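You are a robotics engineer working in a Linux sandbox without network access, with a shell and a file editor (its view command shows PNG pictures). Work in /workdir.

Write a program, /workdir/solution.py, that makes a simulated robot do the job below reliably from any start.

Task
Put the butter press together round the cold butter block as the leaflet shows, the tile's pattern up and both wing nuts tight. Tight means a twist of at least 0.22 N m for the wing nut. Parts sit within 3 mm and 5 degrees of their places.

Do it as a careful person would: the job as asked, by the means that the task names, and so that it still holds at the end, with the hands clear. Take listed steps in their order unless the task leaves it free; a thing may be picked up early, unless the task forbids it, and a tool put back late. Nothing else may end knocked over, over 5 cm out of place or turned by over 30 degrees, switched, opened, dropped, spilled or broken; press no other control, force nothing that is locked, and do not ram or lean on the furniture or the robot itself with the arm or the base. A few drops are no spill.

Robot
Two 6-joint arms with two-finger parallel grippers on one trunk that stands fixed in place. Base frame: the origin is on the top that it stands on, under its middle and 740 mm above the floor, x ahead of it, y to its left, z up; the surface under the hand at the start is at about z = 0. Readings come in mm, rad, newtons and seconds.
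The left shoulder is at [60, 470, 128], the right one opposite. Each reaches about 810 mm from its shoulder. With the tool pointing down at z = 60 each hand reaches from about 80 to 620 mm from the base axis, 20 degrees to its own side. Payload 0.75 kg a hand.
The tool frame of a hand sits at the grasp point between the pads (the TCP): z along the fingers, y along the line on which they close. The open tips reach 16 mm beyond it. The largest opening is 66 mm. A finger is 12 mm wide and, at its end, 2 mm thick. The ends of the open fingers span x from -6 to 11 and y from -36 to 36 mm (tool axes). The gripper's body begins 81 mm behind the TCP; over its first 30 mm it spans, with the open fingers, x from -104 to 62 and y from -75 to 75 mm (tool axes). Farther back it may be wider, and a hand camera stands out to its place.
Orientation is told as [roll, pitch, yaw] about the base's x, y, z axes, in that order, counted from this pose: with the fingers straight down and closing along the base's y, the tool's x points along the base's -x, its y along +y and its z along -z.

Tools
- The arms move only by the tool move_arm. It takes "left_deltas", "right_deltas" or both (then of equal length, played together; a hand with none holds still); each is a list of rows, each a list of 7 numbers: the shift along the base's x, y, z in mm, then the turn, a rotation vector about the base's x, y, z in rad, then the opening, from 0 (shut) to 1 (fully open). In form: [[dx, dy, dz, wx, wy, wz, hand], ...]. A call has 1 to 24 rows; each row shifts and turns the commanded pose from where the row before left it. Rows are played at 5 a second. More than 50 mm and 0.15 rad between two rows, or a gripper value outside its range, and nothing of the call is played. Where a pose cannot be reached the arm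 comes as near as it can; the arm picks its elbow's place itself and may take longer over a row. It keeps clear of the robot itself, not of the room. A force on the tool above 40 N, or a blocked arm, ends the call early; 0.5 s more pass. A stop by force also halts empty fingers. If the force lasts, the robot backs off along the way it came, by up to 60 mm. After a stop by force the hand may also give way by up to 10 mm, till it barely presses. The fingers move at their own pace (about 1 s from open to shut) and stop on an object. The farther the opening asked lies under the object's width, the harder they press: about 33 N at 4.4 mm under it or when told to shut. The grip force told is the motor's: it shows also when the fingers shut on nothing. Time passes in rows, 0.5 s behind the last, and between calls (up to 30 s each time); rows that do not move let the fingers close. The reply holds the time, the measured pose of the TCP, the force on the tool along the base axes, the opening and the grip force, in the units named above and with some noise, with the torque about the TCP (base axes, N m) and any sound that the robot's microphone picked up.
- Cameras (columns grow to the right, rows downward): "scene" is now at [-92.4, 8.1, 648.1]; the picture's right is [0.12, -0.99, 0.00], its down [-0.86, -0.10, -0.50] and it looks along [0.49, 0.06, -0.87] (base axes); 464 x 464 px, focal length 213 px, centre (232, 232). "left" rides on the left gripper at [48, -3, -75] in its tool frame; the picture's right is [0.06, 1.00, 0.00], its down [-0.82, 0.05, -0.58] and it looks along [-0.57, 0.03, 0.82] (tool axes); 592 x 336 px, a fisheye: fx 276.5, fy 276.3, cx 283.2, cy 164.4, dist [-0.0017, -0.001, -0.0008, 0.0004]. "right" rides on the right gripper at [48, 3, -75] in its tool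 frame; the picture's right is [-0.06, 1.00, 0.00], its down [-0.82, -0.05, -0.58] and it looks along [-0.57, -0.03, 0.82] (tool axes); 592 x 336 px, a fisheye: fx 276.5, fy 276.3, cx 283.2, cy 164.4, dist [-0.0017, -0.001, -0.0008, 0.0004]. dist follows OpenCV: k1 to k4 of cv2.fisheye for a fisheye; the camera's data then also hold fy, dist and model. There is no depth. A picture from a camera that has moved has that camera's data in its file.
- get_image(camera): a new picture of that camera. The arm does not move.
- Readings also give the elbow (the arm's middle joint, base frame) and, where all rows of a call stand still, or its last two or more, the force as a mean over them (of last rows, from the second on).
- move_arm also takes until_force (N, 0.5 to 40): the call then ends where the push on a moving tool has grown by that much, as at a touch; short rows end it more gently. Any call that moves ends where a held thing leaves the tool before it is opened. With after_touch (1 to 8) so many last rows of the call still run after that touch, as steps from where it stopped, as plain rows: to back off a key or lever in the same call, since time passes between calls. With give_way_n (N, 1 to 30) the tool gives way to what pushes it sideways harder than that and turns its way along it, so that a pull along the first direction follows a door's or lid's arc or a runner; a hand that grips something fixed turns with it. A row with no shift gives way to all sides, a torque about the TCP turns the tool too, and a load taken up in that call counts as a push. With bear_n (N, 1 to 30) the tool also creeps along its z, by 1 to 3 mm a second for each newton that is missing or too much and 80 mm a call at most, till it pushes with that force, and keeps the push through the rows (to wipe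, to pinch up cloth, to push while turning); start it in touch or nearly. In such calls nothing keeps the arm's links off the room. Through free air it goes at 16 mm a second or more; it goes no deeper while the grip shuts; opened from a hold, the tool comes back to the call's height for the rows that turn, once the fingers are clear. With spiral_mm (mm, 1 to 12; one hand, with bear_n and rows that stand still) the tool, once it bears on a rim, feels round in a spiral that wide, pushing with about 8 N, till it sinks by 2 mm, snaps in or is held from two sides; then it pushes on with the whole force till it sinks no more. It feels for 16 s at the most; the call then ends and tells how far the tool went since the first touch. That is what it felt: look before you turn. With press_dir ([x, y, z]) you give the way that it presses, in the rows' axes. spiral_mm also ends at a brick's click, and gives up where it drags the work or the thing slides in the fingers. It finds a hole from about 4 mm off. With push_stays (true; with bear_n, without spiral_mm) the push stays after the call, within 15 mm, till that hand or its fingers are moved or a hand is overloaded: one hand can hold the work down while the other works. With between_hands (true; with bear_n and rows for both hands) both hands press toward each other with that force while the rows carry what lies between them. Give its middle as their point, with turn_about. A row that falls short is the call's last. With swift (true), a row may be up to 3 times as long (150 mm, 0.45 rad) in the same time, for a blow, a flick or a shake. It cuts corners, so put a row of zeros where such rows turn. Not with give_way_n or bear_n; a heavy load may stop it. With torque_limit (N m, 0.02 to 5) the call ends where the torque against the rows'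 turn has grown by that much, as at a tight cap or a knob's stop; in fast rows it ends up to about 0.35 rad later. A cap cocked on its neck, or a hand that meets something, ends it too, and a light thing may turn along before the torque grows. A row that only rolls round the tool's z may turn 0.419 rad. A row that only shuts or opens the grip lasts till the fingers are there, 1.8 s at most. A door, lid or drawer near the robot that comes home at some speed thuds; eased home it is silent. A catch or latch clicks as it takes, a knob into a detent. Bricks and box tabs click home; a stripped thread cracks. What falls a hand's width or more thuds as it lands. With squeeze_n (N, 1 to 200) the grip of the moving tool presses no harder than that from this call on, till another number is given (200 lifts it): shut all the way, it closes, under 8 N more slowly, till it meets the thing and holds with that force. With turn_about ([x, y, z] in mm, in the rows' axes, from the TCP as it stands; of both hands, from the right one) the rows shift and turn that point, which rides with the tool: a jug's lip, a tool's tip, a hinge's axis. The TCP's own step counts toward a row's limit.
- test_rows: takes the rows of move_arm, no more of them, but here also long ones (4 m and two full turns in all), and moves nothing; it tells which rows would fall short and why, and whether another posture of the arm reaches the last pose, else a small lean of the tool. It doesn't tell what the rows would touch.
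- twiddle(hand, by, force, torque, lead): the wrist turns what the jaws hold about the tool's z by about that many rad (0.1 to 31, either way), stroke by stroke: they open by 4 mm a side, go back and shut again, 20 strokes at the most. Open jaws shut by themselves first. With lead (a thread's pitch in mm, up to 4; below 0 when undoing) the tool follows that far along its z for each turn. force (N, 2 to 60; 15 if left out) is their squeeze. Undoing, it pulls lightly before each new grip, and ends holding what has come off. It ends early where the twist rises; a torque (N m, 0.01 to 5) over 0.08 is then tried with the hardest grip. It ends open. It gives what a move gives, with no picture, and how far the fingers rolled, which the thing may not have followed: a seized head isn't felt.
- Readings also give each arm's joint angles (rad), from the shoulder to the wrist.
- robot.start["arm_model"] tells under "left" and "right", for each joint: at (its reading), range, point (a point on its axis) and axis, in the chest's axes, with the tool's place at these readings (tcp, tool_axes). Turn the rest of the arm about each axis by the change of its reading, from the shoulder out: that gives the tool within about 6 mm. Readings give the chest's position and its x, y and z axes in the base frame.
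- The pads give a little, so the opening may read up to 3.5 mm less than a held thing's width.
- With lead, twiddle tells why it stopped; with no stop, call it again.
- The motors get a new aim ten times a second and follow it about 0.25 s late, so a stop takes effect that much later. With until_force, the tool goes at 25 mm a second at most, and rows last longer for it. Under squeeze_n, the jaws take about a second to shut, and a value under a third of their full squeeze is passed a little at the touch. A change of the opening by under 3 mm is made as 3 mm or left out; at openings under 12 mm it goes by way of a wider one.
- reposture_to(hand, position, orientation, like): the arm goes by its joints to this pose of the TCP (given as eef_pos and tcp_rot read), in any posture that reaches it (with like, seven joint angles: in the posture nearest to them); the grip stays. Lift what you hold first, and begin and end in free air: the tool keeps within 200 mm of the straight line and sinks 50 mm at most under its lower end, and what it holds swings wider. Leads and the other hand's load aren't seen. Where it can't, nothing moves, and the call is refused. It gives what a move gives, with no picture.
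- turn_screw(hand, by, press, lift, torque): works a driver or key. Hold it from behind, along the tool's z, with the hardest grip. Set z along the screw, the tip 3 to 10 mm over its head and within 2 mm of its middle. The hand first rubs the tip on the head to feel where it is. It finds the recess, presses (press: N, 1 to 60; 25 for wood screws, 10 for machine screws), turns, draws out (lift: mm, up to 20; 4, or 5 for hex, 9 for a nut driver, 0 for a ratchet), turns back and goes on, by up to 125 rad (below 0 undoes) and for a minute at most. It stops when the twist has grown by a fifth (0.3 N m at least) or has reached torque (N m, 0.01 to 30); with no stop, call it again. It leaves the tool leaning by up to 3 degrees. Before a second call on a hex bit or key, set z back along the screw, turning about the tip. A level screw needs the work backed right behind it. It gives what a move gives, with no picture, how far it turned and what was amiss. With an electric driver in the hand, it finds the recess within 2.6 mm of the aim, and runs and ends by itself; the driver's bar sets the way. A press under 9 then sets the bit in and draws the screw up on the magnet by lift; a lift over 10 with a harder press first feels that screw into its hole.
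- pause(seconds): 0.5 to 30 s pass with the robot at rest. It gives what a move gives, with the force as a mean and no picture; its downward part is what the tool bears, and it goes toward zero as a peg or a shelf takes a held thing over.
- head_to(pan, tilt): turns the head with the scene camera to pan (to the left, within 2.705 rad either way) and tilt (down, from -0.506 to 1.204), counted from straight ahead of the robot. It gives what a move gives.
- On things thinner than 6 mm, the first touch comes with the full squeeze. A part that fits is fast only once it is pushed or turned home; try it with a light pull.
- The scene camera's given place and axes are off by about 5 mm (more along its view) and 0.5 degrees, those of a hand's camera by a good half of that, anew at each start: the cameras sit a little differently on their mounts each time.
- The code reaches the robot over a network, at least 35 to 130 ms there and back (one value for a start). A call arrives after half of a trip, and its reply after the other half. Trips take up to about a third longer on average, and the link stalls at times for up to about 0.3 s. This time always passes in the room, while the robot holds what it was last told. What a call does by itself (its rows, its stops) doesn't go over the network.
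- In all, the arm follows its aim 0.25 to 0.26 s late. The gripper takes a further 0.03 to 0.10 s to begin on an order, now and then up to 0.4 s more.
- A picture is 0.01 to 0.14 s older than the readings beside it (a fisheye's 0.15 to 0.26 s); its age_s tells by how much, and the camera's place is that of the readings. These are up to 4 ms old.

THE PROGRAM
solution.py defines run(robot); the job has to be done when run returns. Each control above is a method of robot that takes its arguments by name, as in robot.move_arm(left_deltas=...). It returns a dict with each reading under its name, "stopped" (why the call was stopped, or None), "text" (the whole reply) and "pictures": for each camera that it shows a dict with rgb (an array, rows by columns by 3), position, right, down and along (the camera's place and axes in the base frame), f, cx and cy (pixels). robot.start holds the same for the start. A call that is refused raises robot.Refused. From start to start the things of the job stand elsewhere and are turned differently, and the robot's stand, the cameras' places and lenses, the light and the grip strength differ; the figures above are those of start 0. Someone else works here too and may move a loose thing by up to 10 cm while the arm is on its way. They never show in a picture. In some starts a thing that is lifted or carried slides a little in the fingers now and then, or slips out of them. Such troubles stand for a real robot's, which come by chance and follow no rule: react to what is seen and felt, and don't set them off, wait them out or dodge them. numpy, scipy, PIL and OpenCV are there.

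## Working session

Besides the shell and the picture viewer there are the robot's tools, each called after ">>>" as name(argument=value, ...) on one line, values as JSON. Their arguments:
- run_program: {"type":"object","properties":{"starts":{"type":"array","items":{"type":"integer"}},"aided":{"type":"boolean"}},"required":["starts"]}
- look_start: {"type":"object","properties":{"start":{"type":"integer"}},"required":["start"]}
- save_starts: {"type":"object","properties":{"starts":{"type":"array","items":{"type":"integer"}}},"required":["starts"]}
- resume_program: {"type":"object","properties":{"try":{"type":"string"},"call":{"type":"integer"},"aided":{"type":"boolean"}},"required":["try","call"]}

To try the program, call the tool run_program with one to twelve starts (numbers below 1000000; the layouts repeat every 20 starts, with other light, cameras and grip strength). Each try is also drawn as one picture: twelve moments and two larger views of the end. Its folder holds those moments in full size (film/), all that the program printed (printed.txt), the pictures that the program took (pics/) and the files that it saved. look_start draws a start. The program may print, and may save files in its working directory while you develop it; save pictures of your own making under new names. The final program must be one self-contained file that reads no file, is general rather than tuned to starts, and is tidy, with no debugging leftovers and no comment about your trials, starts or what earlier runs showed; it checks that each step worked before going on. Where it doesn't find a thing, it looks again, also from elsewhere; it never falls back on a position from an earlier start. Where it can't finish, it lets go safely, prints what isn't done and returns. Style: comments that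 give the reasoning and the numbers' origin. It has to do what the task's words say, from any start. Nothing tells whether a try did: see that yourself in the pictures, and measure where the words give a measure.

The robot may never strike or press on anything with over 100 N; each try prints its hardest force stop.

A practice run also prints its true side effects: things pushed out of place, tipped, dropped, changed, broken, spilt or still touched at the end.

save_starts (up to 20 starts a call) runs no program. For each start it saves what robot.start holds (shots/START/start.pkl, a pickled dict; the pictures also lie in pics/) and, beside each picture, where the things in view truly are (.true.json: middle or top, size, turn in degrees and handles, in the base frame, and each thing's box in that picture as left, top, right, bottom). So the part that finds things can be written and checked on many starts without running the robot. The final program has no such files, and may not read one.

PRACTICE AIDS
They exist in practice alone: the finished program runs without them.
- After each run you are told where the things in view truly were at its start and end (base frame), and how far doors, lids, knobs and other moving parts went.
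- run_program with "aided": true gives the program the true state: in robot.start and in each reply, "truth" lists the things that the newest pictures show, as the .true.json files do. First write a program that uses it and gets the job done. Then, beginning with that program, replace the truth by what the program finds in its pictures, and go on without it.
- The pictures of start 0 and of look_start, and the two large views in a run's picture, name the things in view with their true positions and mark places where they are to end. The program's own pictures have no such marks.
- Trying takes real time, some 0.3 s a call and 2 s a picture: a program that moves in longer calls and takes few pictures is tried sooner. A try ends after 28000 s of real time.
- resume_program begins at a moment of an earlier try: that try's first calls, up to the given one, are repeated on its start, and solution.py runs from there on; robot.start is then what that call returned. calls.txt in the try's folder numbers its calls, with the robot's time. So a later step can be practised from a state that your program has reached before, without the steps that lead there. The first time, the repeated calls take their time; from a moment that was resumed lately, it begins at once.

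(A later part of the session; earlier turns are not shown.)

>>> run_program(starts=[40,41,45,48,53,58], aided=true)

```text
start 40: the program ran to its end; ended at 315 s after 178 calls; force stops 0; side effects: none; picture: runs/037_start40/film.png
truly, at the start (base frame, mm): butter press base middle [355.0, 46.0, 68.0], turned -89.0 degrees; pattern tile middle [237.0, -375.0, 18.0], turned 179.0 degrees; cold butter block middle [215.0, -218.0, 23.0], turned 11.0 degrees; long side board middle [237.0, 411.0, 40.0], turned -105.0 degrees; short end board middle [365.0, 411.0, 36.0], turned -105.0 degrees; spacer collar middle [302.0, -174.0, 14.0], turned 2.0 degrees; long side board middle [293.0, 397.0, 40.0], turned -105.0 degrees; short end board middle [345.0, 286.0, 36.0], turned -105.0 degrees; spacer collar middle [481.0, -257.0, 14.0], turned -133.0 degrees; red peg middle [447.0, 422.0, 39.0], turned 75.0 degrees; red peg middle [438.0, 388.0, 39.0], turned 75.0 degrees; red peg middle [428.0, 353.0, 39.0], turned 75.0 degrees; red peg middle [419.0, 318.0, 39.0], turned 75.0 degrees; plunger bar middle [373.0, -289.0, 23.0], turned -89.0 degrees; wing nut middle [554.0, -336.0, 9.0], turned -126.0 degrees; green parts board middle [326.0, 357.0, 12.0], turned -105.0 degrees
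truly, at the end (base frame, mm): butter press base middle [224.0, 24.0, 68.0], turned -23.0 degrees; pattern tile middle [224.0, 24.0, 32.0], turned -23.0 degrees; cold butter block middle [222.0, 23.0, 59.0], turned 157.0 degrees; short end board middle [365.0, 411.0, 36.0], turned -105.0 degrees; spacer collar middle [301.0, -174.0, 14.0], turned 2.0 degrees; long side board middle [293.0, 397.0, 40.0], turned -105.0 degrees; short end board middle [345.0, 286.0, 36.0], turned -105.0 degrees; spacer collar middle [481.0, -257.0, 14.0], turned -133.0 degrees; red peg middle [447.0, 422.0, 39.0], turned 75.0 degrees; red peg middle [438.0, 388.0, 39.0], turned 75.0 degrees; red peg middle [428.0, 353.0, 39.0], turned 75.0 degrees; red peg middle [419.0, 318.0, 39.0], turned 75.0 degrees; plunger bar middle [373.0, -289.0, 23.0], turned -89.0 degrees; wing nut middle [554.0, -336.0, 9.0], turned -126.0 degrees; wing nut middle [502.0, -414.0, 17.0], turned -13.0 degrees; green parts board middle [326.0, 357.0, 12.0], turned -105.0 degrees
388s real, cpu 33, mem 320 0 troubles | done

start 41: the program ran to its end; ended at 369 s after 202 calls; force stops 0; side effects: none; picture: runs/037_start41/film.png
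truly, at the start (base frame, mm): butter press base middle [344.0, 46.0, 68.0], turned -90.0 degrees; pattern tile middle [187.0, -327.0, 18.0], turned -122.0 degrees; cold butter block middle [167.0, -146.0, 23.0], turned 72.0 degrees; long side board middle [202.0, 387.0, 40.0], turned -96.0 degrees; short end board middle [329.0, 406.0, 36.0], turned -96.0 degrees; spacer collar middle [466.0, -355.0, 11.0], turned -94.0 degrees; long side board middle [260.0, 381.0, 40.0], turned -96.0 degrees; short end board middle [328.0, 280.0, 36.0], turned -96.0 degrees; spacer collar middle [424.0, -348.0, 14.0], turned -94.0 degrees; red peg middle [407.0, 431.0, 39.0], turned 84.0 degrees; red peg middle [404.0, 395.0, 39.0], turned 84.0 degrees; red peg middle [400.0, 359.0, 39.0], turned 84.0 degrees; red peg middle [397.0, 323.0, 39.0], turned 84.0 degrees; plunger bar middle [320.0, -272.0, 23.0], turned -90.0 degrees; wing nut middle [418.0, -109.0, 9.0], turned 47.0 degrees; wing nut middle [391.0, -399.0, 17.0], turned -141.0 degrees
truly, at the end (base frame, mm): butter press base middle [227.0, 22.0, 68.0], turned -26.0 degrees; pattern tile middle [227.0, 22.0, 32.0], turned 154.0 degrees; cold butter block middle [226.0, 23.0, 59.0], turned 154.0 degrees; long side board middle [202.0, 387.0, 40.0], turned -96.0 degrees; short end board middle [329.0, 406.0, 36.0], turned -96.0 degrees; long side board middle [260.0, 381.0, 40.0], turned -96.0 degrees; short end board middle [328.0, 280.0, 36.0], turned -96.0 degrees; spacer collar middle [424.0, -348.0, 14.0], turned -94.0 degrees; red peg middle [407.0, 431.0, 39.0], turned 84.0 degrees; red peg middle [404.0, 395.0, 39.0], turned 84.0 degrees; red peg middle [400.0, 359.0, 39.0], turned 84.0 degrees; red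 peg middle [397.0, 323.0, 39.0], turned 84.0 degrees; plunger bar middle [320.0, -272.0, 23.0], turned -90.0 degrees; wing nut middle [418.0, -109.0, 9.0], turned 47.0 degrees; green parts board middle [299.0, 347.0, 12.0], turned -96.0 degrees; green parts board middle [320.0, -272.0, 4.0], turned -90.0 degrees
442s real, cpu 36, mem 367 1 troubles | done

start 45: the program ran to its end; ended at 349 s after 186 calls; force stops 0; side effects: none; picture: runs/037_start45/film.png
truly, at the start (base frame, mm): butter press base middle [344.0, 126.0, 68.0], turned -176.0 degrees; pattern tile middle [215.0, -348.0, 16.0], turned 159.0 degrees; cold butter block middle [172.0, -161.0, 17.0], turned -103.0 degrees; long side board middle [260.0, 392.0, 40.0], turned -89.0 degrees; short end board middle [383.0, 427.0, 36.0], turned -89.0 degrees; spacer collar middle [474.0, -283.0, 14.0], turned 135.0 degrees; long side board middle [318.0, 393.0, 40.0], turned -89.0 degrees; short end board middle [398.0, 301.0, 36.0], turned -89.0 degrees; spacer collar middle [488.0, -86.0, 11.0], turned -111.0 degrees; red peg middle [459.0, 460.0, 39.0], turned 91.0 degrees; red peg middle [459.0, 424.0, 39.0], turned 91.0 degrees; red peg middle [460.0, 388.0, 39.0], turned 91.0 degrees; red peg middle [461.0, 352.0, 39.0], turned 91.0 degrees; plunger bar middle [345.0, -307.0, 23.0], turned -85.0 degrees; wing nut middle [290.0, -138.0, 17.0], turned 69.0 degrees; wing nut middle [504.0, -357.0, 9.0], turned 150.0 degrees
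truly, at the end (base frame, mm): butter press base middle [235.0, 13.0, 68.0], turned 165.0 degrees; pattern tile middle [236.0, 12.0, 32.0], turned 165.0 degrees; cold butter block middle [234.0, 13.0, 59.0], turned 165.0 degrees; long side board middle [260.0, 392.0, 40.0], turned -89.0 degrees; short end board middle [383.0, 427.0, 36.0], turned -89.0 degrees; long side board middle [318.0, 393.0, 40.0], turned -89.0 degrees; short end board middle [398.0, 301.0, 36.0], turned -89.0 degrees; spacer collar middle [488.0, -86.0, 11.0], turned -111.0 degrees; red peg middle [459.0, 460.0, 39.0], turned 91.0 degrees; red peg middle [459.0, 424.0, 39.0], turned 91.0 degrees; red peg middle [460.0, 388.0, 39.0], turned 91.0 degrees; red peg middle [461.0, 352.0, 39.0], turned 91.0 degrees; plunger bar middle [345.0, -307.0, 23.0], turned -85.0 degrees; wing nut middle [290.0, -138.0, 17.0], turned 69.0 degrees; green parts board middle [370.0, -222.0, 4.0], turned -90.0 degrees; green parts board middle [360.0, 364.0, 12.0], turned -89.0 degrees
399s real, cpu 28, mem 325 2 troubles | done

start 48: the program ran to its end; ended at 402 s after 224 calls; force stops 0; side effects: none; picture: runs/037_start48/film.png
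truly, at the start (base frame, mm): butter press base middle [381.0, 30.0, 68.0], turned -7.0 degrees; pattern tile middle [190.0, -334.0, 16.0], turned -143.0 degrees; cold butter block middle [270.0, -151.0, 25.0], turned -92.0 degrees; long side board middle [233.0, 405.0, 40.0], turned -91.0 degrees; short end board middle [358.0, 434.0, 36.0], turned -91.0 degrees; spacer collar middle [497.0, -336.0, 12.0], turned -12.0 degrees; long side board middle [291.0, 403.0, 40.0], turned -91.0 degrees; short end board middle [367.0, 307.0, 36.0], turned -91.0 degrees; spacer collar middle [340.0, -105.0, 14.0], turned -95.0 degrees; red peg middle [435.0, 464.0, 39.0], turned 89.0 degrees; red peg middle [434.0, 428.0, 39.0], turned 89.0 degrees; red peg middle [433.0, 392.0, 39.0], turned 89.0 degrees; red peg middle [432.0, 356.0, 39.0], turned 89.0 degrees; plunger bar middle [367.0, -294.0, 23.0], turned -99.0 degrees; wing nut middle [448.0, -166.0, 17.0], turned 44.0 degrees; wing nut middle [427.0, -351.0, 17.0], turned 81.0 degrees
truly, at the end (base frame, mm): butter press base middle [222.0, 34.0, 68.0], turned -14.0 degrees; pattern tile middle [221.0, 33.0, 32.0], turned 166.0 degrees; cold butter block middle [222.0, 33.0, 59.0], turned 166.0 degrees; long side board middle [233.0, 405.0, 40.0], turned -91.0 degrees; short end board middle [358.0, 434.0, 36.0], turned -91.0 degrees; long side board middle [291.0, 403.0, 40.0], turned -91.0 degrees; short end board middle [367.0, 307.0, 36.0], turned -91.0 degrees; spacer collar middle [340.0, -105.0, 14.0], turned -95.0 degrees; red peg middle [434.0, 428.0, 39.0], turned 89.0 degrees; red peg middle [433.0, 392.0, 39.0], turned 89.0 degrees; plunger bar middle [367.0, -294.0, 23.0], turned -99.0 degrees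; wing nut middle [446.0, -168.0, 17.0], turned 44.0 degrees; wing nut middle [428.0, -348.0, 17.0], turned 82.0 degrees; green parts board middle [332.0, 372.0, 12.0], turned -91.0 degrees; green parts board middle [360.0, -223.0, 4.0], turned -95.0 degrees; butter press leaflet middle [632.0, 136.0, 133.0], turned -90.0 degrees
481s real, cpu 34, mem 323 1 troubles | done

start 53: the program ran to its end; ended at 382 s after 207 calls; force stops 0; side effects: none; picture: runs/037_start53/film.png
truly, at the start (base frame, mm): butter press base middle [365.0, -72.0, 68.0], turned -133.0 degrees; pattern tile middle [249.0, -485.0, 18.0], turned -21.0 degrees; cold butter block middle [115.0, -309.0, 17.0], turned 150.0 degrees; long side board middle [241.0, 289.0, 40.0], turned -96.0 degrees; short end board middle [367.0, 308.0, 36.0], turned -96.0 degrees; spacer collar middle [444.0, -456.0, 14.0], turned 37.0 degrees; long side board middle [298.0, 283.0, 40.0], turned -96.0 degrees; short end board middle [366.0, 181.0, 36.0], turned -96.0 degrees; spacer collar middle [498.0, -438.0, 11.0], turned 64.0 degrees; red peg middle [446.0, 332.0, 39.0], turned 84.0 degrees; red peg middle [442.0, 296.0, 39.0], turned 84.0 degrees; red peg middle [439.0, 260.0, 39.0], turned 84.0 degrees; red peg middle [435.0, 224.0, 39.0], turned 84.0 degrees; plunger bar middle [338.0, -383.0, 23.0], turned -79.0 degrees; wing nut middle [498.0, -347.0, 9.0], turned -84.0 degrees; wing nut middle [428.0, -377.0, 17.0], turned 33.0 degrees
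truly, at the end (base frame, mm): butter press base middle [238.0, 21.0, 68.0], turned 165.0 degrees; pattern tile middle [237.0, 21.0, 32.0], turned -15.0 degrees; cold butter block middle [236.0, 20.0, 59.0], turned -15.0 degrees; long side board middle [241.0, 289.0, 40.0], turned -96.0 degrees; short end board middle [367.0, 308.0, 36.0], turned -96.0 degrees; spacer collar middle [444.0, -456.0, 14.0], turned 37.0 degrees; long side board middle [298.0, 283.0, 40.0], turned -96.0 degrees; short end board middle [366.0, 181.0, 36.0], turned -96.0 degrees; red peg middle [446.0, 332.0, 39.0], turned 84.0 degrees; red peg middle [442.0, 296.0, 39.0], turned 84.0 degrees; red peg middle [439.0, 260.0, 39.0], turned 84.0 degrees; plunger bar middle [338.0, -383.0, 23.0], turned -79.0 degrees; wing nut middle [426.0, -379.0, 17.0], turned 32.0 degrees; green parts board middle [337.0, 248.0, 12.0], turned -96.0 degrees; butter press leaflet middle [624.0, -54.0, 133.0], turned -87.0 degrees; green parts board middle [338.0, -383.0, 4.0], turned -79.0 degrees
435s real, cpu 31, mem 351 1 troubles | done

start 58: the program ran to its end; ended at 362 s after 193 calls; force stops 0; side effects: none; picture: runs/037_start58/film.png
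truly, at the start (base frame, mm): butter press base middle [371.0, 86.0, 68.0], turned 146.0 degrees; pattern tile middle [192.0, -327.0, 14.0], turned 65.0 degrees; cold butter block middle [160.0, -183.0, 17.0], turned 49.0 degrees; long side board middle [245.0, 451.0, 40.0], turned -93.0 degrees; short end board middle [371.0, 477.0, 36.0], turned -93.0 degrees; spacer collar middle [504.0, -193.0, 14.0], turned -162.0 degrees; long side board middle [303.0, 448.0, 40.0], turned -93.0 degrees; short end board middle [377.0, 351.0, 36.0], turned -93.0 degrees; spacer collar middle [450.0, -171.0, 14.0], turned 10.0 degrees; red peg middle [448.0, 506.0, 39.0], turned 87.0 degrees; red peg middle [446.0, 470.0, 39.0], turned 87.0 degrees; red peg middle [445.0, 434.0, 39.0], turned 87.0 degrees; red peg middle [443.0, 398.0, 39.0], turned 87.0 degrees; plunger bar middle [370.0, -222.0, 23.0], turned -90.0 degrees; wing nut middle [301.0, -84.0, 9.0], turned -58.0 degrees; wing nut middle [553.0, -253.0, 9.0], turned -21.0 degrees
truly, at the end (base frame, mm): butter press base middle [216.0, 35.0, 68.0], turned 170.0 degrees; pattern tile middle [216.0, 35.0, 32.0], turned -10.0 degrees; cold butter block middle [215.0, 34.0, 59.0], turned -11.0 degrees; long side board middle [245.0, 451.0, 40.0], turned -93.0 degrees; short end board middle [371.0, 477.0, 36.0], turned -93.0 degrees; spacer collar middle [504.0, -193.0, 14.0], turned -162.0 degrees; long side board middle [303.0, 448.0, 40.0], turned -93.0 degrees; short end board middle [377.0, 351.0, 36.0], turned -93.0 degrees; spacer collar middle [450.0, -171.0, 14.0], turned 10.0 degrees; red peg middle [448.0, 506.0, 39.0], turned 87.0 degrees; red peg middle [446.0, 470.0, 39.0], turned 87.0 degrees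; red peg middle [445.0, 434.0, 39.0], turned 87.0 degrees; red peg middle [443.0, 398.0, 39.0], turned 87.0 degrees; plunger bar middle [370.0, -222.0, 23.0], turned -90.0 degrees; wing nut middle [301.0, -84.0, 9.0], turned -58.0 degrees; wing nut middle [553.0, -253.0, 9.0], turned -21.0 degrees
428s real, cpu 32, mem 316 1 troubles | done
```

```bash
cd /workdir; ls; ls runs | tail -12; wc -l dev/*.py; cat solution.py
```

```text
dev
dev_old1
dev_old2
dev_old3
mont.py
pics
pm.py
runs
shots
solution.py
start0
v
031_start17
032_start17
033_start17
034_start17
035_start17
036_start17
037_start40
037_start41
037_start45
037_start48
037_start53
037_start58
    33 dev/aid.py
    25 dev/bun.py
    70 dev/dlib.py
    32 dev/dv.py
    39 dev/ex.py
   116 dev/fit0.py
    61 dev/harness.py
    13 dev/lg.py
     6 dev/mv.py
   220 dev/p1_arm.py
   325 dev/p2_vision.py
   200 dev/p3_parts.py
   171 dev/p4_hand.py
   309 dev/p5_table.py
   468 dev/p6_job.py
     6 dev/pv.py
    13 dev/sv.py
    13 dev/t1.py
    23 dev/t10.py
    21 dev/t11.py
     8 dev/t12.py
    24 dev/t13.py
    11 dev/t14.py
    10 dev/t15.py
    22 dev/t16.py
    14 dev/t17.py
    15 dev/t18.py
    25 dev/t19.py
    23 dev/t2.py
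    19 dev/t20.py
    23 dev/t21.py
    12 dev/t22.py
    17 dev/t23.py
    18 dev/t24.py
     7 dev/t25.py
     8 dev/t26.py
    18 dev/t27.py
     3 dev/t28.py
    21 dev/t29.py
    32 dev/t3.py
     9 dev/t30.py
    17 dev/t31.py
     5 dev/t32.py
    11 dev/t33.py
     4 dev/t34.py
    24 dev/t35.py
    53 dev/t36.py
    42 dev/t37.py
    21 dev/t38.py
    11 dev/t39.py
    25 dev/t4.py
    38 dev/t40.py
    25 dev/t41.py
     6 dev/t42.py
    18 dev/t43.py
    21 dev/t44.py
    62 dev/t5.py
    14 dev/t6.py
    12 dev/t7.py
    12 dev/t8.py
    44 dev/t9.py
    37 dev/vis0.py
  3005 total
import sys; sys.path.insert(0,'/workdir/dev')
from aid import *
def main(robot):
    job=begin(robot);job.survey();DEV.save('survey',job)
    job.persist(job.slide_base);DEV.save('slid',job)
    for kind in KINDS[:2]: job.persist(job.fit_part,kind,kind.seats[0])
    DEV.save('2',job);report(job)
    print('done')
def run(robot): harness.go(robot,main)
```

```bash
cd /workdir; for d in runs/037_start*; do echo "== $d"; grep -n -i -B2 -A2 "Trouble" $d/out.txt | cut -c1-220; done
```

```text
== runs/037_start40
== runs/037_start41
21- at grip [ 0.2 -1.8 -1.6 -0.6  0.3 -0.2] [0.1 0.5 8. ]
22-  ! 67 stopped in row 2 (left hand): the held thing left the tool; the commanded pose is now the measured one 8.4
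23:Trouble: stopped in row 2 (left hand): the held thing left the tool; the commanded pose is now the measured one.
24-slide 68.56 -> 5.61 0.0 [   0.    0. -300.  220.   20.    0.]
25- plan 1.67 5 left 0.39
== runs/037_start45
37- held 0.81 [ 4.1 91.3 -1.4 -1.2  0.   1.6]
38- sits 0.66 [ 8.2 70.   2.9  2.  -0.3  2.6] T[13,-5,-1|z36 y165 t5]
39:Trouble: the pattern tile is not in its place.
40-== pattern tile [0. 0.] call 120 t 230.4
41- seen 0.77 [-10.   3.   1.] slope 0.09 T[3,-2,0|z36 y165 t5]
--
50- held 0.73 [ 1.9 20.7 -5.3 -0.4  0.   0. ]
51-  ! 148 stopped in row 4 (right hand): the held thing left the tool; the commanded pose is now the measured one 30.74
52:Trouble: stopped in row 4 (right hand): the held thing left the tool; the commanded pose is now the measured one.
53-== pattern tile [0. 0.] call 153 t 290.6
54- sits 0.93 [ 8.9 -9.8  2.   0.8 -0.4 -0.5] T[3,-2,-1|z32 y165 t0]
== runs/037_start48
64- held 0.63 [-12.8 -12.6  -4.1   0.1  -0.2   0.8]
65- sits 0.73 [-38.3   9.8 -12.7  -2.6   1.1   0. ] T[-4,1,1|z59 y165 t0]
66:Trouble: the butter is not in its place.
67-== butter [0. 0.] call 190 t 347.0
68- seen 0.87 [ 1.  0. -1.] slope 0.01 T[-3,1,-1|z59 y165 t0]
== runs/037_start53
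45- shut 48.8 [ 1.7  3.5 -2.3  0.5  0.3 -0.8] [-1.   0.   2.4]
46-  ! 138 stopped in row 3 (right hand): the held thing left the tool; the commanded pose is now the measured one 21.8
47:Trouble: stopped in row 3 (right hand): the held thing left the tool; the commanded pose is now the measured one.
48-== pattern tile [0. 0.] call 143 t 269.9
49- sits 0.72 [ -6.9 -12.4 -41.1  -3.    3.5   7.3] T[-16,4,-1|z40 y-18 t0]
== runs/037_start58
21- at grip [-1.9 -0.  -1.  -0.1  0.7 -0.1] [-0.8  0.   6.5]
22-  ! 63 stopped in row 3 (left hand): the held thing left the tool; the commanded pose is now the measured one 10.5
23:Trouble: stopped in row 3 (left hand): the held thing left the tool; the commanded pose is now the measured one.
24-slide 209.12 -> 23.57 9.36 [   0.    0. -200.  210.   30.    0.]
25- plan 11.26 5 left 0.48
```

```bash
cd /workdir; cat dev/p1_arm.py dev/p4_hand.py
```

```text
from collections import namedtuple
from dataclasses import dataclass
from functools import lru_cache
from itertools import product

import cv2
import numpy as np
from scipy.optimize import least_squares
from scipy.spatial.transform import Rotation
np.set_printoptions(precision=2, suppress=True, linewidth=170)  # DEV
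def mm(p): return (six(p) * [1e3, 1e3, 1e3, 1, 1, 1]).round(1)  # DEV
def log(*a): print(*[round(float(x), 2) if isinstance(x, (float, np.floating)) else x for x in a])  # DEV
class DEV: draw = save = truth = staticmethod(lambda *a: None)  # DEV


class Mishap(Exception):
    """A step did not go as planned. It may be tried again."""


# ---------------------------------------------------------------------------
# Poses: 4 x 4 matrices, in mm and rad
# ---------------------------------------------------------------------------


def pose(rotation=np.eye(3), place=(0, 0, 0)):
    result = np.eye(4)
    result[:3, :3], result[:3, 3] = rotation, place
    return result


def shift(x=0, y=0, z=0):
    return pose(place=(x, y, z))


def turn(x=0, y=0, z=0):
    """The turn by a rotation vector."""
    return pose(cv2.Rodrigues(np.array([x, y, z], float))[0])


def nudge(step):
    """The pose for six numbers: a rotation vector and a shift."""
    return shift(*step[3:]) @ turn(*step[:3])


def six(p):
    """The inverse of nudge."""
    return np.r_[Rotation.from_matrix(p[:3, :3]).as_rotvec(), p[:3, 3]]


def inv(p):
    return pose(p[:3, :3].T, -p[:3, :3].T @ p[:3, 3])


def apply(p, points):
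    return np.asarray(points, float) @ p[:3, :3].T + p[:3, 3]


def heading(p):
    return np.arctan2(p[1, 0], p[0, 0])


def flat(p):
    """A pose, set level on the table."""
    return shift(*p[:2, 3]) @ turn(z=heading(p))


def slope(p):
    """The angle between a pose's z and the vertical."""
    return np.arccos(np.clip(p[2, 2], -1, 1))


def distance(a, b):
    return np.linalg.norm(a[:3, 3] - b[:3, 3])


def between(a, b, share):
    step = six(inv(a) @ b)
    return a @ nudge(share * step)


def ring(count, span=2 * np.pi):
    """Turns about z, spread evenly."""
    return [turn(z=span * i / count) for i in range(count)]


def pointing_down(yaw=0, lean=0):
    """The tool's turn when it faces along yaw, its fingers leaning ahead."""
    return turn(z=yaw) @ turn(y=np.pi - lean)


# ---------------------------------------------------------------------------
# The arms
# ---------------------------------------------------------------------------

# Link lengths and joint ranges as in robot.start["arm_model"]. Here the
# shoulder and elbow angles count from the upright and the straight arm.
UPPER_ARM, FOREARM, WRIST_TO_TCP = 305.9, 300.0, 200.0
JOINT_LOW = np.array([-3.0, -1.55, 0.22, -2.0, 0.25, -2.98])
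JOINT_HIGH = np.array([3.0, 1.38, 2.85, 2.0, 2.12, 2.98])
FULL_OPENING = 66.0
# A joint stays where it is while its command is within about 0.01 rad (the
# shoulder) or 0.006 rad (the others). These steps cross that band both ways.
TAKE_UP = np.array([0.020, 0.030, 0.016, 0.020, 0.020, 0.025])


class Arm:
    """One arm. Poses given to it and by it are true ones, as far as its joint
    offsets are known; `aim` is the command, in the robot's own terms."""

    def __init__(self, robot, side, readings):
        self.robot, self.side, self.readings = robot, side, readings
        model = robot.start["arm_model"][side]
        self.shoulder = np.add(model["point"][1], robot.start["chest position"])
        self.offsets = np.zeros(6)
        self.aim = self.sent = self.read()
        self.opening = FULL_OPENING

    def forward(self, q):
        upper = turn(z=q[0]) @ turn(y=q[1])
        fore = upper @ turn(y=q[2])
        tool = fore @ turn(z=q[3]) @ turn(y=q[4]) @ turn(z=q[5])
        tool[:3, 3] = (self.shoulder + UPPER_ARM * upper[:3, 2]
                       + FOREARM * fore[:3, 2] + WRIST_TO_TCP * tool[:3, 2])
        return tool

    def stretch(self, tool):
        """The distance from the shoulder to the wrist."""
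        return np.linalg.norm(apply(tool, (0, 0, -WRIST_TO_TCP)) - self.shoulder)

    def joints(self, tool):
        """Joint angles for a pose; out of reach, those of the straight arm."""
        x, y, z = apply(tool, (0, 0, -WRIST_TO_TCP)) - self.shoulder
        cosine = (x * x + y * y + z * z - UPPER_ARM ** 2 - FOREARM ** 2) / (2 * UPPER_ARM * FOREARM)
        elbow = np.arccos(np.clip(cosine, -1, 1))
        swing = np.arctan2(y, x)
        lift = np.arctan2(np.hypot(x, y), z) - np.arctan2(
            FOREARM * np.sin(elbow), UPPER_ARM + FOREARM * np.cos(elbow))
        wrist = (turn(z=swing) @ turn(y=lift + elbow))[:3, :3].T @ tool[:3, :3]
        return np.array([swing, lift, elbow, np.arctan2(wrist[1, 2], wrist[0, 2]),
                         np.arccos(np.clip(wrist[2, 2], -1, 1)), np.arctan2(wrist[2, 1], -wrist[2, 0])])

    def reaches(self, tool):
        q = self.joints(tool) - self.offsets
        return bool(np.all(q > JOINT_LOW) and np.all(q < JOINT_HIGH))

    def read(self):
        roll_pitch_yaw = self.readings[self.side + "_tcp_rot"]
        return pose(Rotation.from_euler("xyz", roll_pitch_yaw).as_matrix(),
                    self.readings[self.side + "_eef_pos"]) @ pointing_down()

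    def true(self, read):
        return self.forward(self.joints(read) + self.offsets)

    def command(self, tool):
        return self.forward(self.joints(tool) - self.offsets)

    @property
    def tool(self):
        return self.true(self.read())

    @property
    def width(self):
        return self.readings[self.side + "_gripper_width"]

    @property
    def force(self):
        return np.array(self.readings[self.side + "_wrist_force"])

    @property
    def twist(self):
        """The torque against a clockwise turn, seen from above."""
        return self.readings[self.side + "_torque"][2]

    def send(self, steps, opening, **options):
        """Plays rows of six numbers. Tells whether a torque limit ended them;
        any other stop is a mishap."""
        if opening is not None:
            self.opening = float(np.clip(opening, 0, FULL_OPENING))
        for first in range(0, len(steps), 24):
            rows = [[*map(float, step), self.opening / FULL_OPENING] for step in steps[first:first + 24]]
            try:
                self.readings.update(self.robot.move_arm(**{self.side + "_deltas": rows}, **options))
            except self.robot.Refused as refusal:
                self.readings["stopped"] = str(refusal)
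            for row in rows:
                self.sent = turn(*row[3:6]) @ self.sent
            stopped = self.readings["stopped"]
            if stopped or "out of reach" in self.readings["text"]:
                # Either way the robot's command is no longer the one sent.
                short, self.aim, self.sent = distance(self.aim, self.read()), self.read(), self.read()
                log("  !", self.robot.n, stopped, short)
                if stopped and "torque_limit" not in options or short > 25:
                    raise Mishap(stopped or "a place is out of reach")
                return bool(stopped)
        return False

    def play(self, aims, opening=None, still=0, pace=40.0, **options):
        """Runs through commanded poses, at most `pace` mm a row, and then
        stands still for some rows."""
        steps = []
        for aim in aims:
            spin = six(aim @ inv(self.aim))[:3]
            count = int(max(distance(aim, self.aim) / pace, np.linalg.norm(spin) / 0.14)) + 1
            steps += [np.r_[aim[:3, 3] - self.aim[:3, 3], spin] / count] * count
            self.aim = aim
        return self.send(steps + [np.zeros(6)] * still, opening, **options)

    def roll(self, angle, pace, opening=None, sink=0.0, still=0, **options):
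        """Turns the last joint alone, at most `pace` rad a row."""
        count = int(abs(angle) / pace) + 1
        self.aim = shift(z=-sink) @ self.aim @ turn(z=angle)
        steps = [np.r_[0, 0, -sink, angle * self.sent[:3, 2]] / count] * count
        return self.send(steps + [np.zeros(6)] * still, opening, **options)

    def swing(self, start, goal):
        """Poses from one to another with all joints moving evenly, which
        stays within reach and within the joints' ranges."""
        a, b = self.joints(start), self.joints(goal)
        count = int(np.max(np.abs(b - a) / [0.06, 0.06, 0.08, 0.12, 0.12, 0.12])) + 1
        return [self.forward(a + (b - a) * (i + 1) / count) for i in range(count)]
from p3_parts import *  # DEV

# ---------------------------------------------------------------------------
# A hand: its camera, its calibration and its moves
# ---------------------------------------------------------------------------

# How far the joints' true angles may lie from their readings (one sigma).
OFFSET_DOUBT = np.array([0.015, 0.012, 0.012, 0.06, 0.03, 0.05])
VERBOSE = False  # DEV
ANY_POSE = np.array([0.1, 0.1, 0.1, 9, 9, 9])
TURN_ROUND = np.array([0, 0.022, 0.008, 0, 0.008, 0])
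CLEAR_HEIGHT = ROD_TOP + 30


class Hand(Arm):
    def __init__(self, robot, side, readings):
        super().__init__(robot, side, readings)
        data = robot.start["pictures"][side]
        left, _, right = np.linalg.svd(np.transpose([data["right"], data["down"], data["along"]]))
        self.mount = inv(self.read()) @ pose(left @ right, data["position"])
        # The kind of part that it holds, and that part's pose in the tool's axes.
        self.held, self.grip = None, np.eye(4)
        # Where this hand sees the base. The two hands differ by some mm.
        self.base = None
        self.outward = np.sign(self.shoulder[1])

    def snap(self):
        picture = Picture(self.robot.get_image(camera=self.side)["pictures"][self.side], self.tool @ self.mount)
        picture.hand, picture.read, picture.width = self, self.read(), self.width
        return picture

    def look(self):
        picture = self.snap()
        mask_fingers(picture, self.tool, picture.width)
        return picture

    def hold(self, grip):
        """Notes how the load sits. The pads centre it and square it up, so
        only its shifts along them and its turn between them are taken."""
        about = shift(*(self.grip @ shift(*self.held.shape.middle))[:3, 3])
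        _, pitch, _, x, _, z = six(inv(about) @ grip @ inv(self.grip) @ about)
        self.grip = about @ nudge([0, pitch, 0, x, 0, z]) @ inv(about) @ self.grip

    def update(self, pictures):
        """Tells pictures anew where they were taken from."""
        for picture in pictures:
            picture.camera = self.true(picture.read) @ self.mount

    def find_mount(self, pictures):
        """Finds where the camera sits from the open fingers in its pictures.
        In the mean of several, only the fingers stay sharp."""
        mean = Picture(dict(pictures[0].data, rgb=np.mean([p.rgb for p in pictures], 0, np.float32)), self.mount)
        found = search([mean], finger_edges(pictures[0].width), np.eye(4), [0.005] * 3 + [3] * 3)
        if found.score > 0.6:
            self.mount = inv(found.place) @ self.mount
        self.update(pictures)
        for picture in pictures:
            mask_fingers(picture, self.true(picture.read), picture.width)

    def strain(self, tool):
        """How awkward a pose is for the arm."""
        q = self.joints(tool)
        return 100 * (not self.reaches(tool)) + max(self.stretch(tool) - 560, 0) / 10 + 0.3 * q[5] ** 2 + q[3] ** 2

    def within_reach(self, aim):
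        """A commanded pose, leaned outward about the TCP as far as the arm needs."""
        out = aim[:2, 3] - self.shoulder[:2]
        axis = np.array([out[1], -out[0], 0]) / np.linalg.norm(out)
        for lean in np.arange(0, 1.0, 0.02):
            leaned = pose((turn(*lean * axis) @ aim)[:3, :3], aim[:3, 3])
            if self.stretch(leaned) < 592 and self.joints(leaned)[4] < JOINT_HIGH[4]:
                return leaned
        return aim

    def line(self, start, goal):
        count = int(distance(start, goal) / 30) + 1
        return [self.within_reach(between(start, goal, (i + 1) / count)) for i in range(count)]

    def raised(self, aim, height):
        """A commanded pose, lifted till fingers and load are above a height."""
        load = [apply(self.grip, self.held.shape.points)] if self.held else []
        lowest = apply(self.true(aim), np.vstack([BODY_CORNERS, TIP_CORNERS, *load]))[:, 2].min()
        return shift(z=max(height - lowest, 0)) @ aim

    def route(self, goal, height):
        """The commanded poses up to a height, across, and down to a pose."""
        start, goal = self.aim, self.command(goal)
        up, down = self.line(start, self.raised(start, height)), self.line(goal, self.raised(goal, height))
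        return up, self.swing(up[-1], down[-1]), down[-2::-1] + [self.within_reach(goal)]

    def travel(self, goal, opening=None, height=CLEAR_HEIGHT):
        self.play(sum(self.route(goal, height), []), opening, still=2)

    def park(self):
        spot = shift(260, 450 * self.outward, 260) @ pointing_down()
        if distance(self.tool, spot) > 30:
            self.travel(spot)

    def settle(self, goal, opening=None, rise=10.0, within=0.3, tries=4):
        """Comes to a pose precisely. Friction holds each joint short of its
        command, so every try backs off and lets all joints arrive from the
        side that they keep on the way down; what is missing is added. Arrivals
        scatter by about 0.5 mm, so a small miss is only half believed."""
        goal = self.command(goal)
        q = self.joints(goal)
        way = np.where(self.joints(shift(z=-10) @ goal) - q < -0.001, -1, 1)
        back = shift(z=rise) @ self.forward(q - way * TAKE_UP)
        foot = shift(z=17) if self.held is None else self.grip @ shift(z=self.held.foot)
        for _ in range(tries):
            self.play([back, back] + [between(back, goal, share) for share in (0.55, 0.85, 1)], opening, still=2)
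            miss = six(inv(goal @ foot) @ self.read() @ foot)
            size = np.linalg.norm(miss * [30, 30, 60, 1, 1, 0.3])
            self.aim = between(goal, self.read(), 1 if size > 2 else 0.5)
            if VERBOSE: print("   settle", (miss * [1e3, 1e3, 1e3, 1, 1, 1]).round(2))  # DEV
            if size < within:
                break

    def slide(self, step, opening=None, pace=10.0, still=2, **options):
        """Shifts the command by a step in the robot's axes."""
        self.play(self.line(self.aim, shift(*step) @ self.aim), opening, still, pace, **options)

    def rise(self, height, pace=8.0):
        """Lifts the tool straight up after a way down. The joints that turn
        round first cross their friction together, else the tool veers by 5 mm."""
        goal, q = self.tool[2, 3] + height, self.joints(self.aim)
        way = np.sign(np.round(self.joints(shift(z=10) @ self.aim) - q, 3))
        start = self.forward(q + way * TURN_ROUND)
        self.play([start] + self.line(start, shift(z=height) @ start), pace=pace, still=0)
        if self.tool[2, 3] < goal - 3:
            self.slide((0, 0, goal - self.tool[2, 3]), pace=pace, still=0)


# One look at a thing: the hand, its joint readings, the thing's middle in the
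# tool's axes, and the weights that make a miss there a number of sigmas.
Sighting = namedtuple("Sighting", "hand joints local weight")


def sighting(picture, shape, found):
    # Beyond a fit's own doubt, the arm's play moves the camera by this much.
    doubt = np.linalg.inv(found.told + 1e-3 * np.eye(6)) + np.diag(np.square([0.002] * 3 + [0.4] * 3))
    return Sighting(picture.hand, picture.hand.joints(picture.read),
                    picture.hand.mount @ inv(picture.camera) @ found.place @ shift(*shape.middle),
                    np.linalg.cholesky(np.linalg.inv(doubt)).T)


def calibrate(hands, things):
    """Finds the joint offsets under which things that lie on the table are
    seen level, at its height, and in one place from every side. Each thing
    comes as its shape and its sightings. Returns their poses."""
    count = 6 * len(hands)
    start = np.r_[np.ravel([hand.offsets for hand in hands]), np.zeros(4 * len(things))]
    scale = np.r_[np.tile(OFFSET_DOUBT, len(hands)), [10, 10, 1, 0.03] * len(things)]

    def seen(view, x):
        return view.hand.forward(view.joints + x[:count].reshape(-1, 6)[hands.index(view.hand)]) @ view.local

    first = [flat(seen(views[0], start) @ shift(*-shape.middle)) for shape, views in things]

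    def places(x):
        return [shift(*step[:3]) @ place @ turn(z=step[3]) for place, step in zip(first, x[count:].reshape(-1, 4))]

    def misses(x):
        result = [(x / scale)[:count], x[count + 2::4]]
        for (shape, views), place in zip(things, places(x)):
            result += [view.weight @ six(inv(seen(view, x)) @ place @ shift(*shape.middle)) for view in views]
        return np.concatenate(result)

    x = least_squares(misses, start, x_scale=scale, loss="soft_l1", f_scale=2, max_nfev=30).x
    for hand, offsets in zip(hands, x[:count].reshape(-1, 6)):
        hand.offsets = offsets
    return places(x)
```

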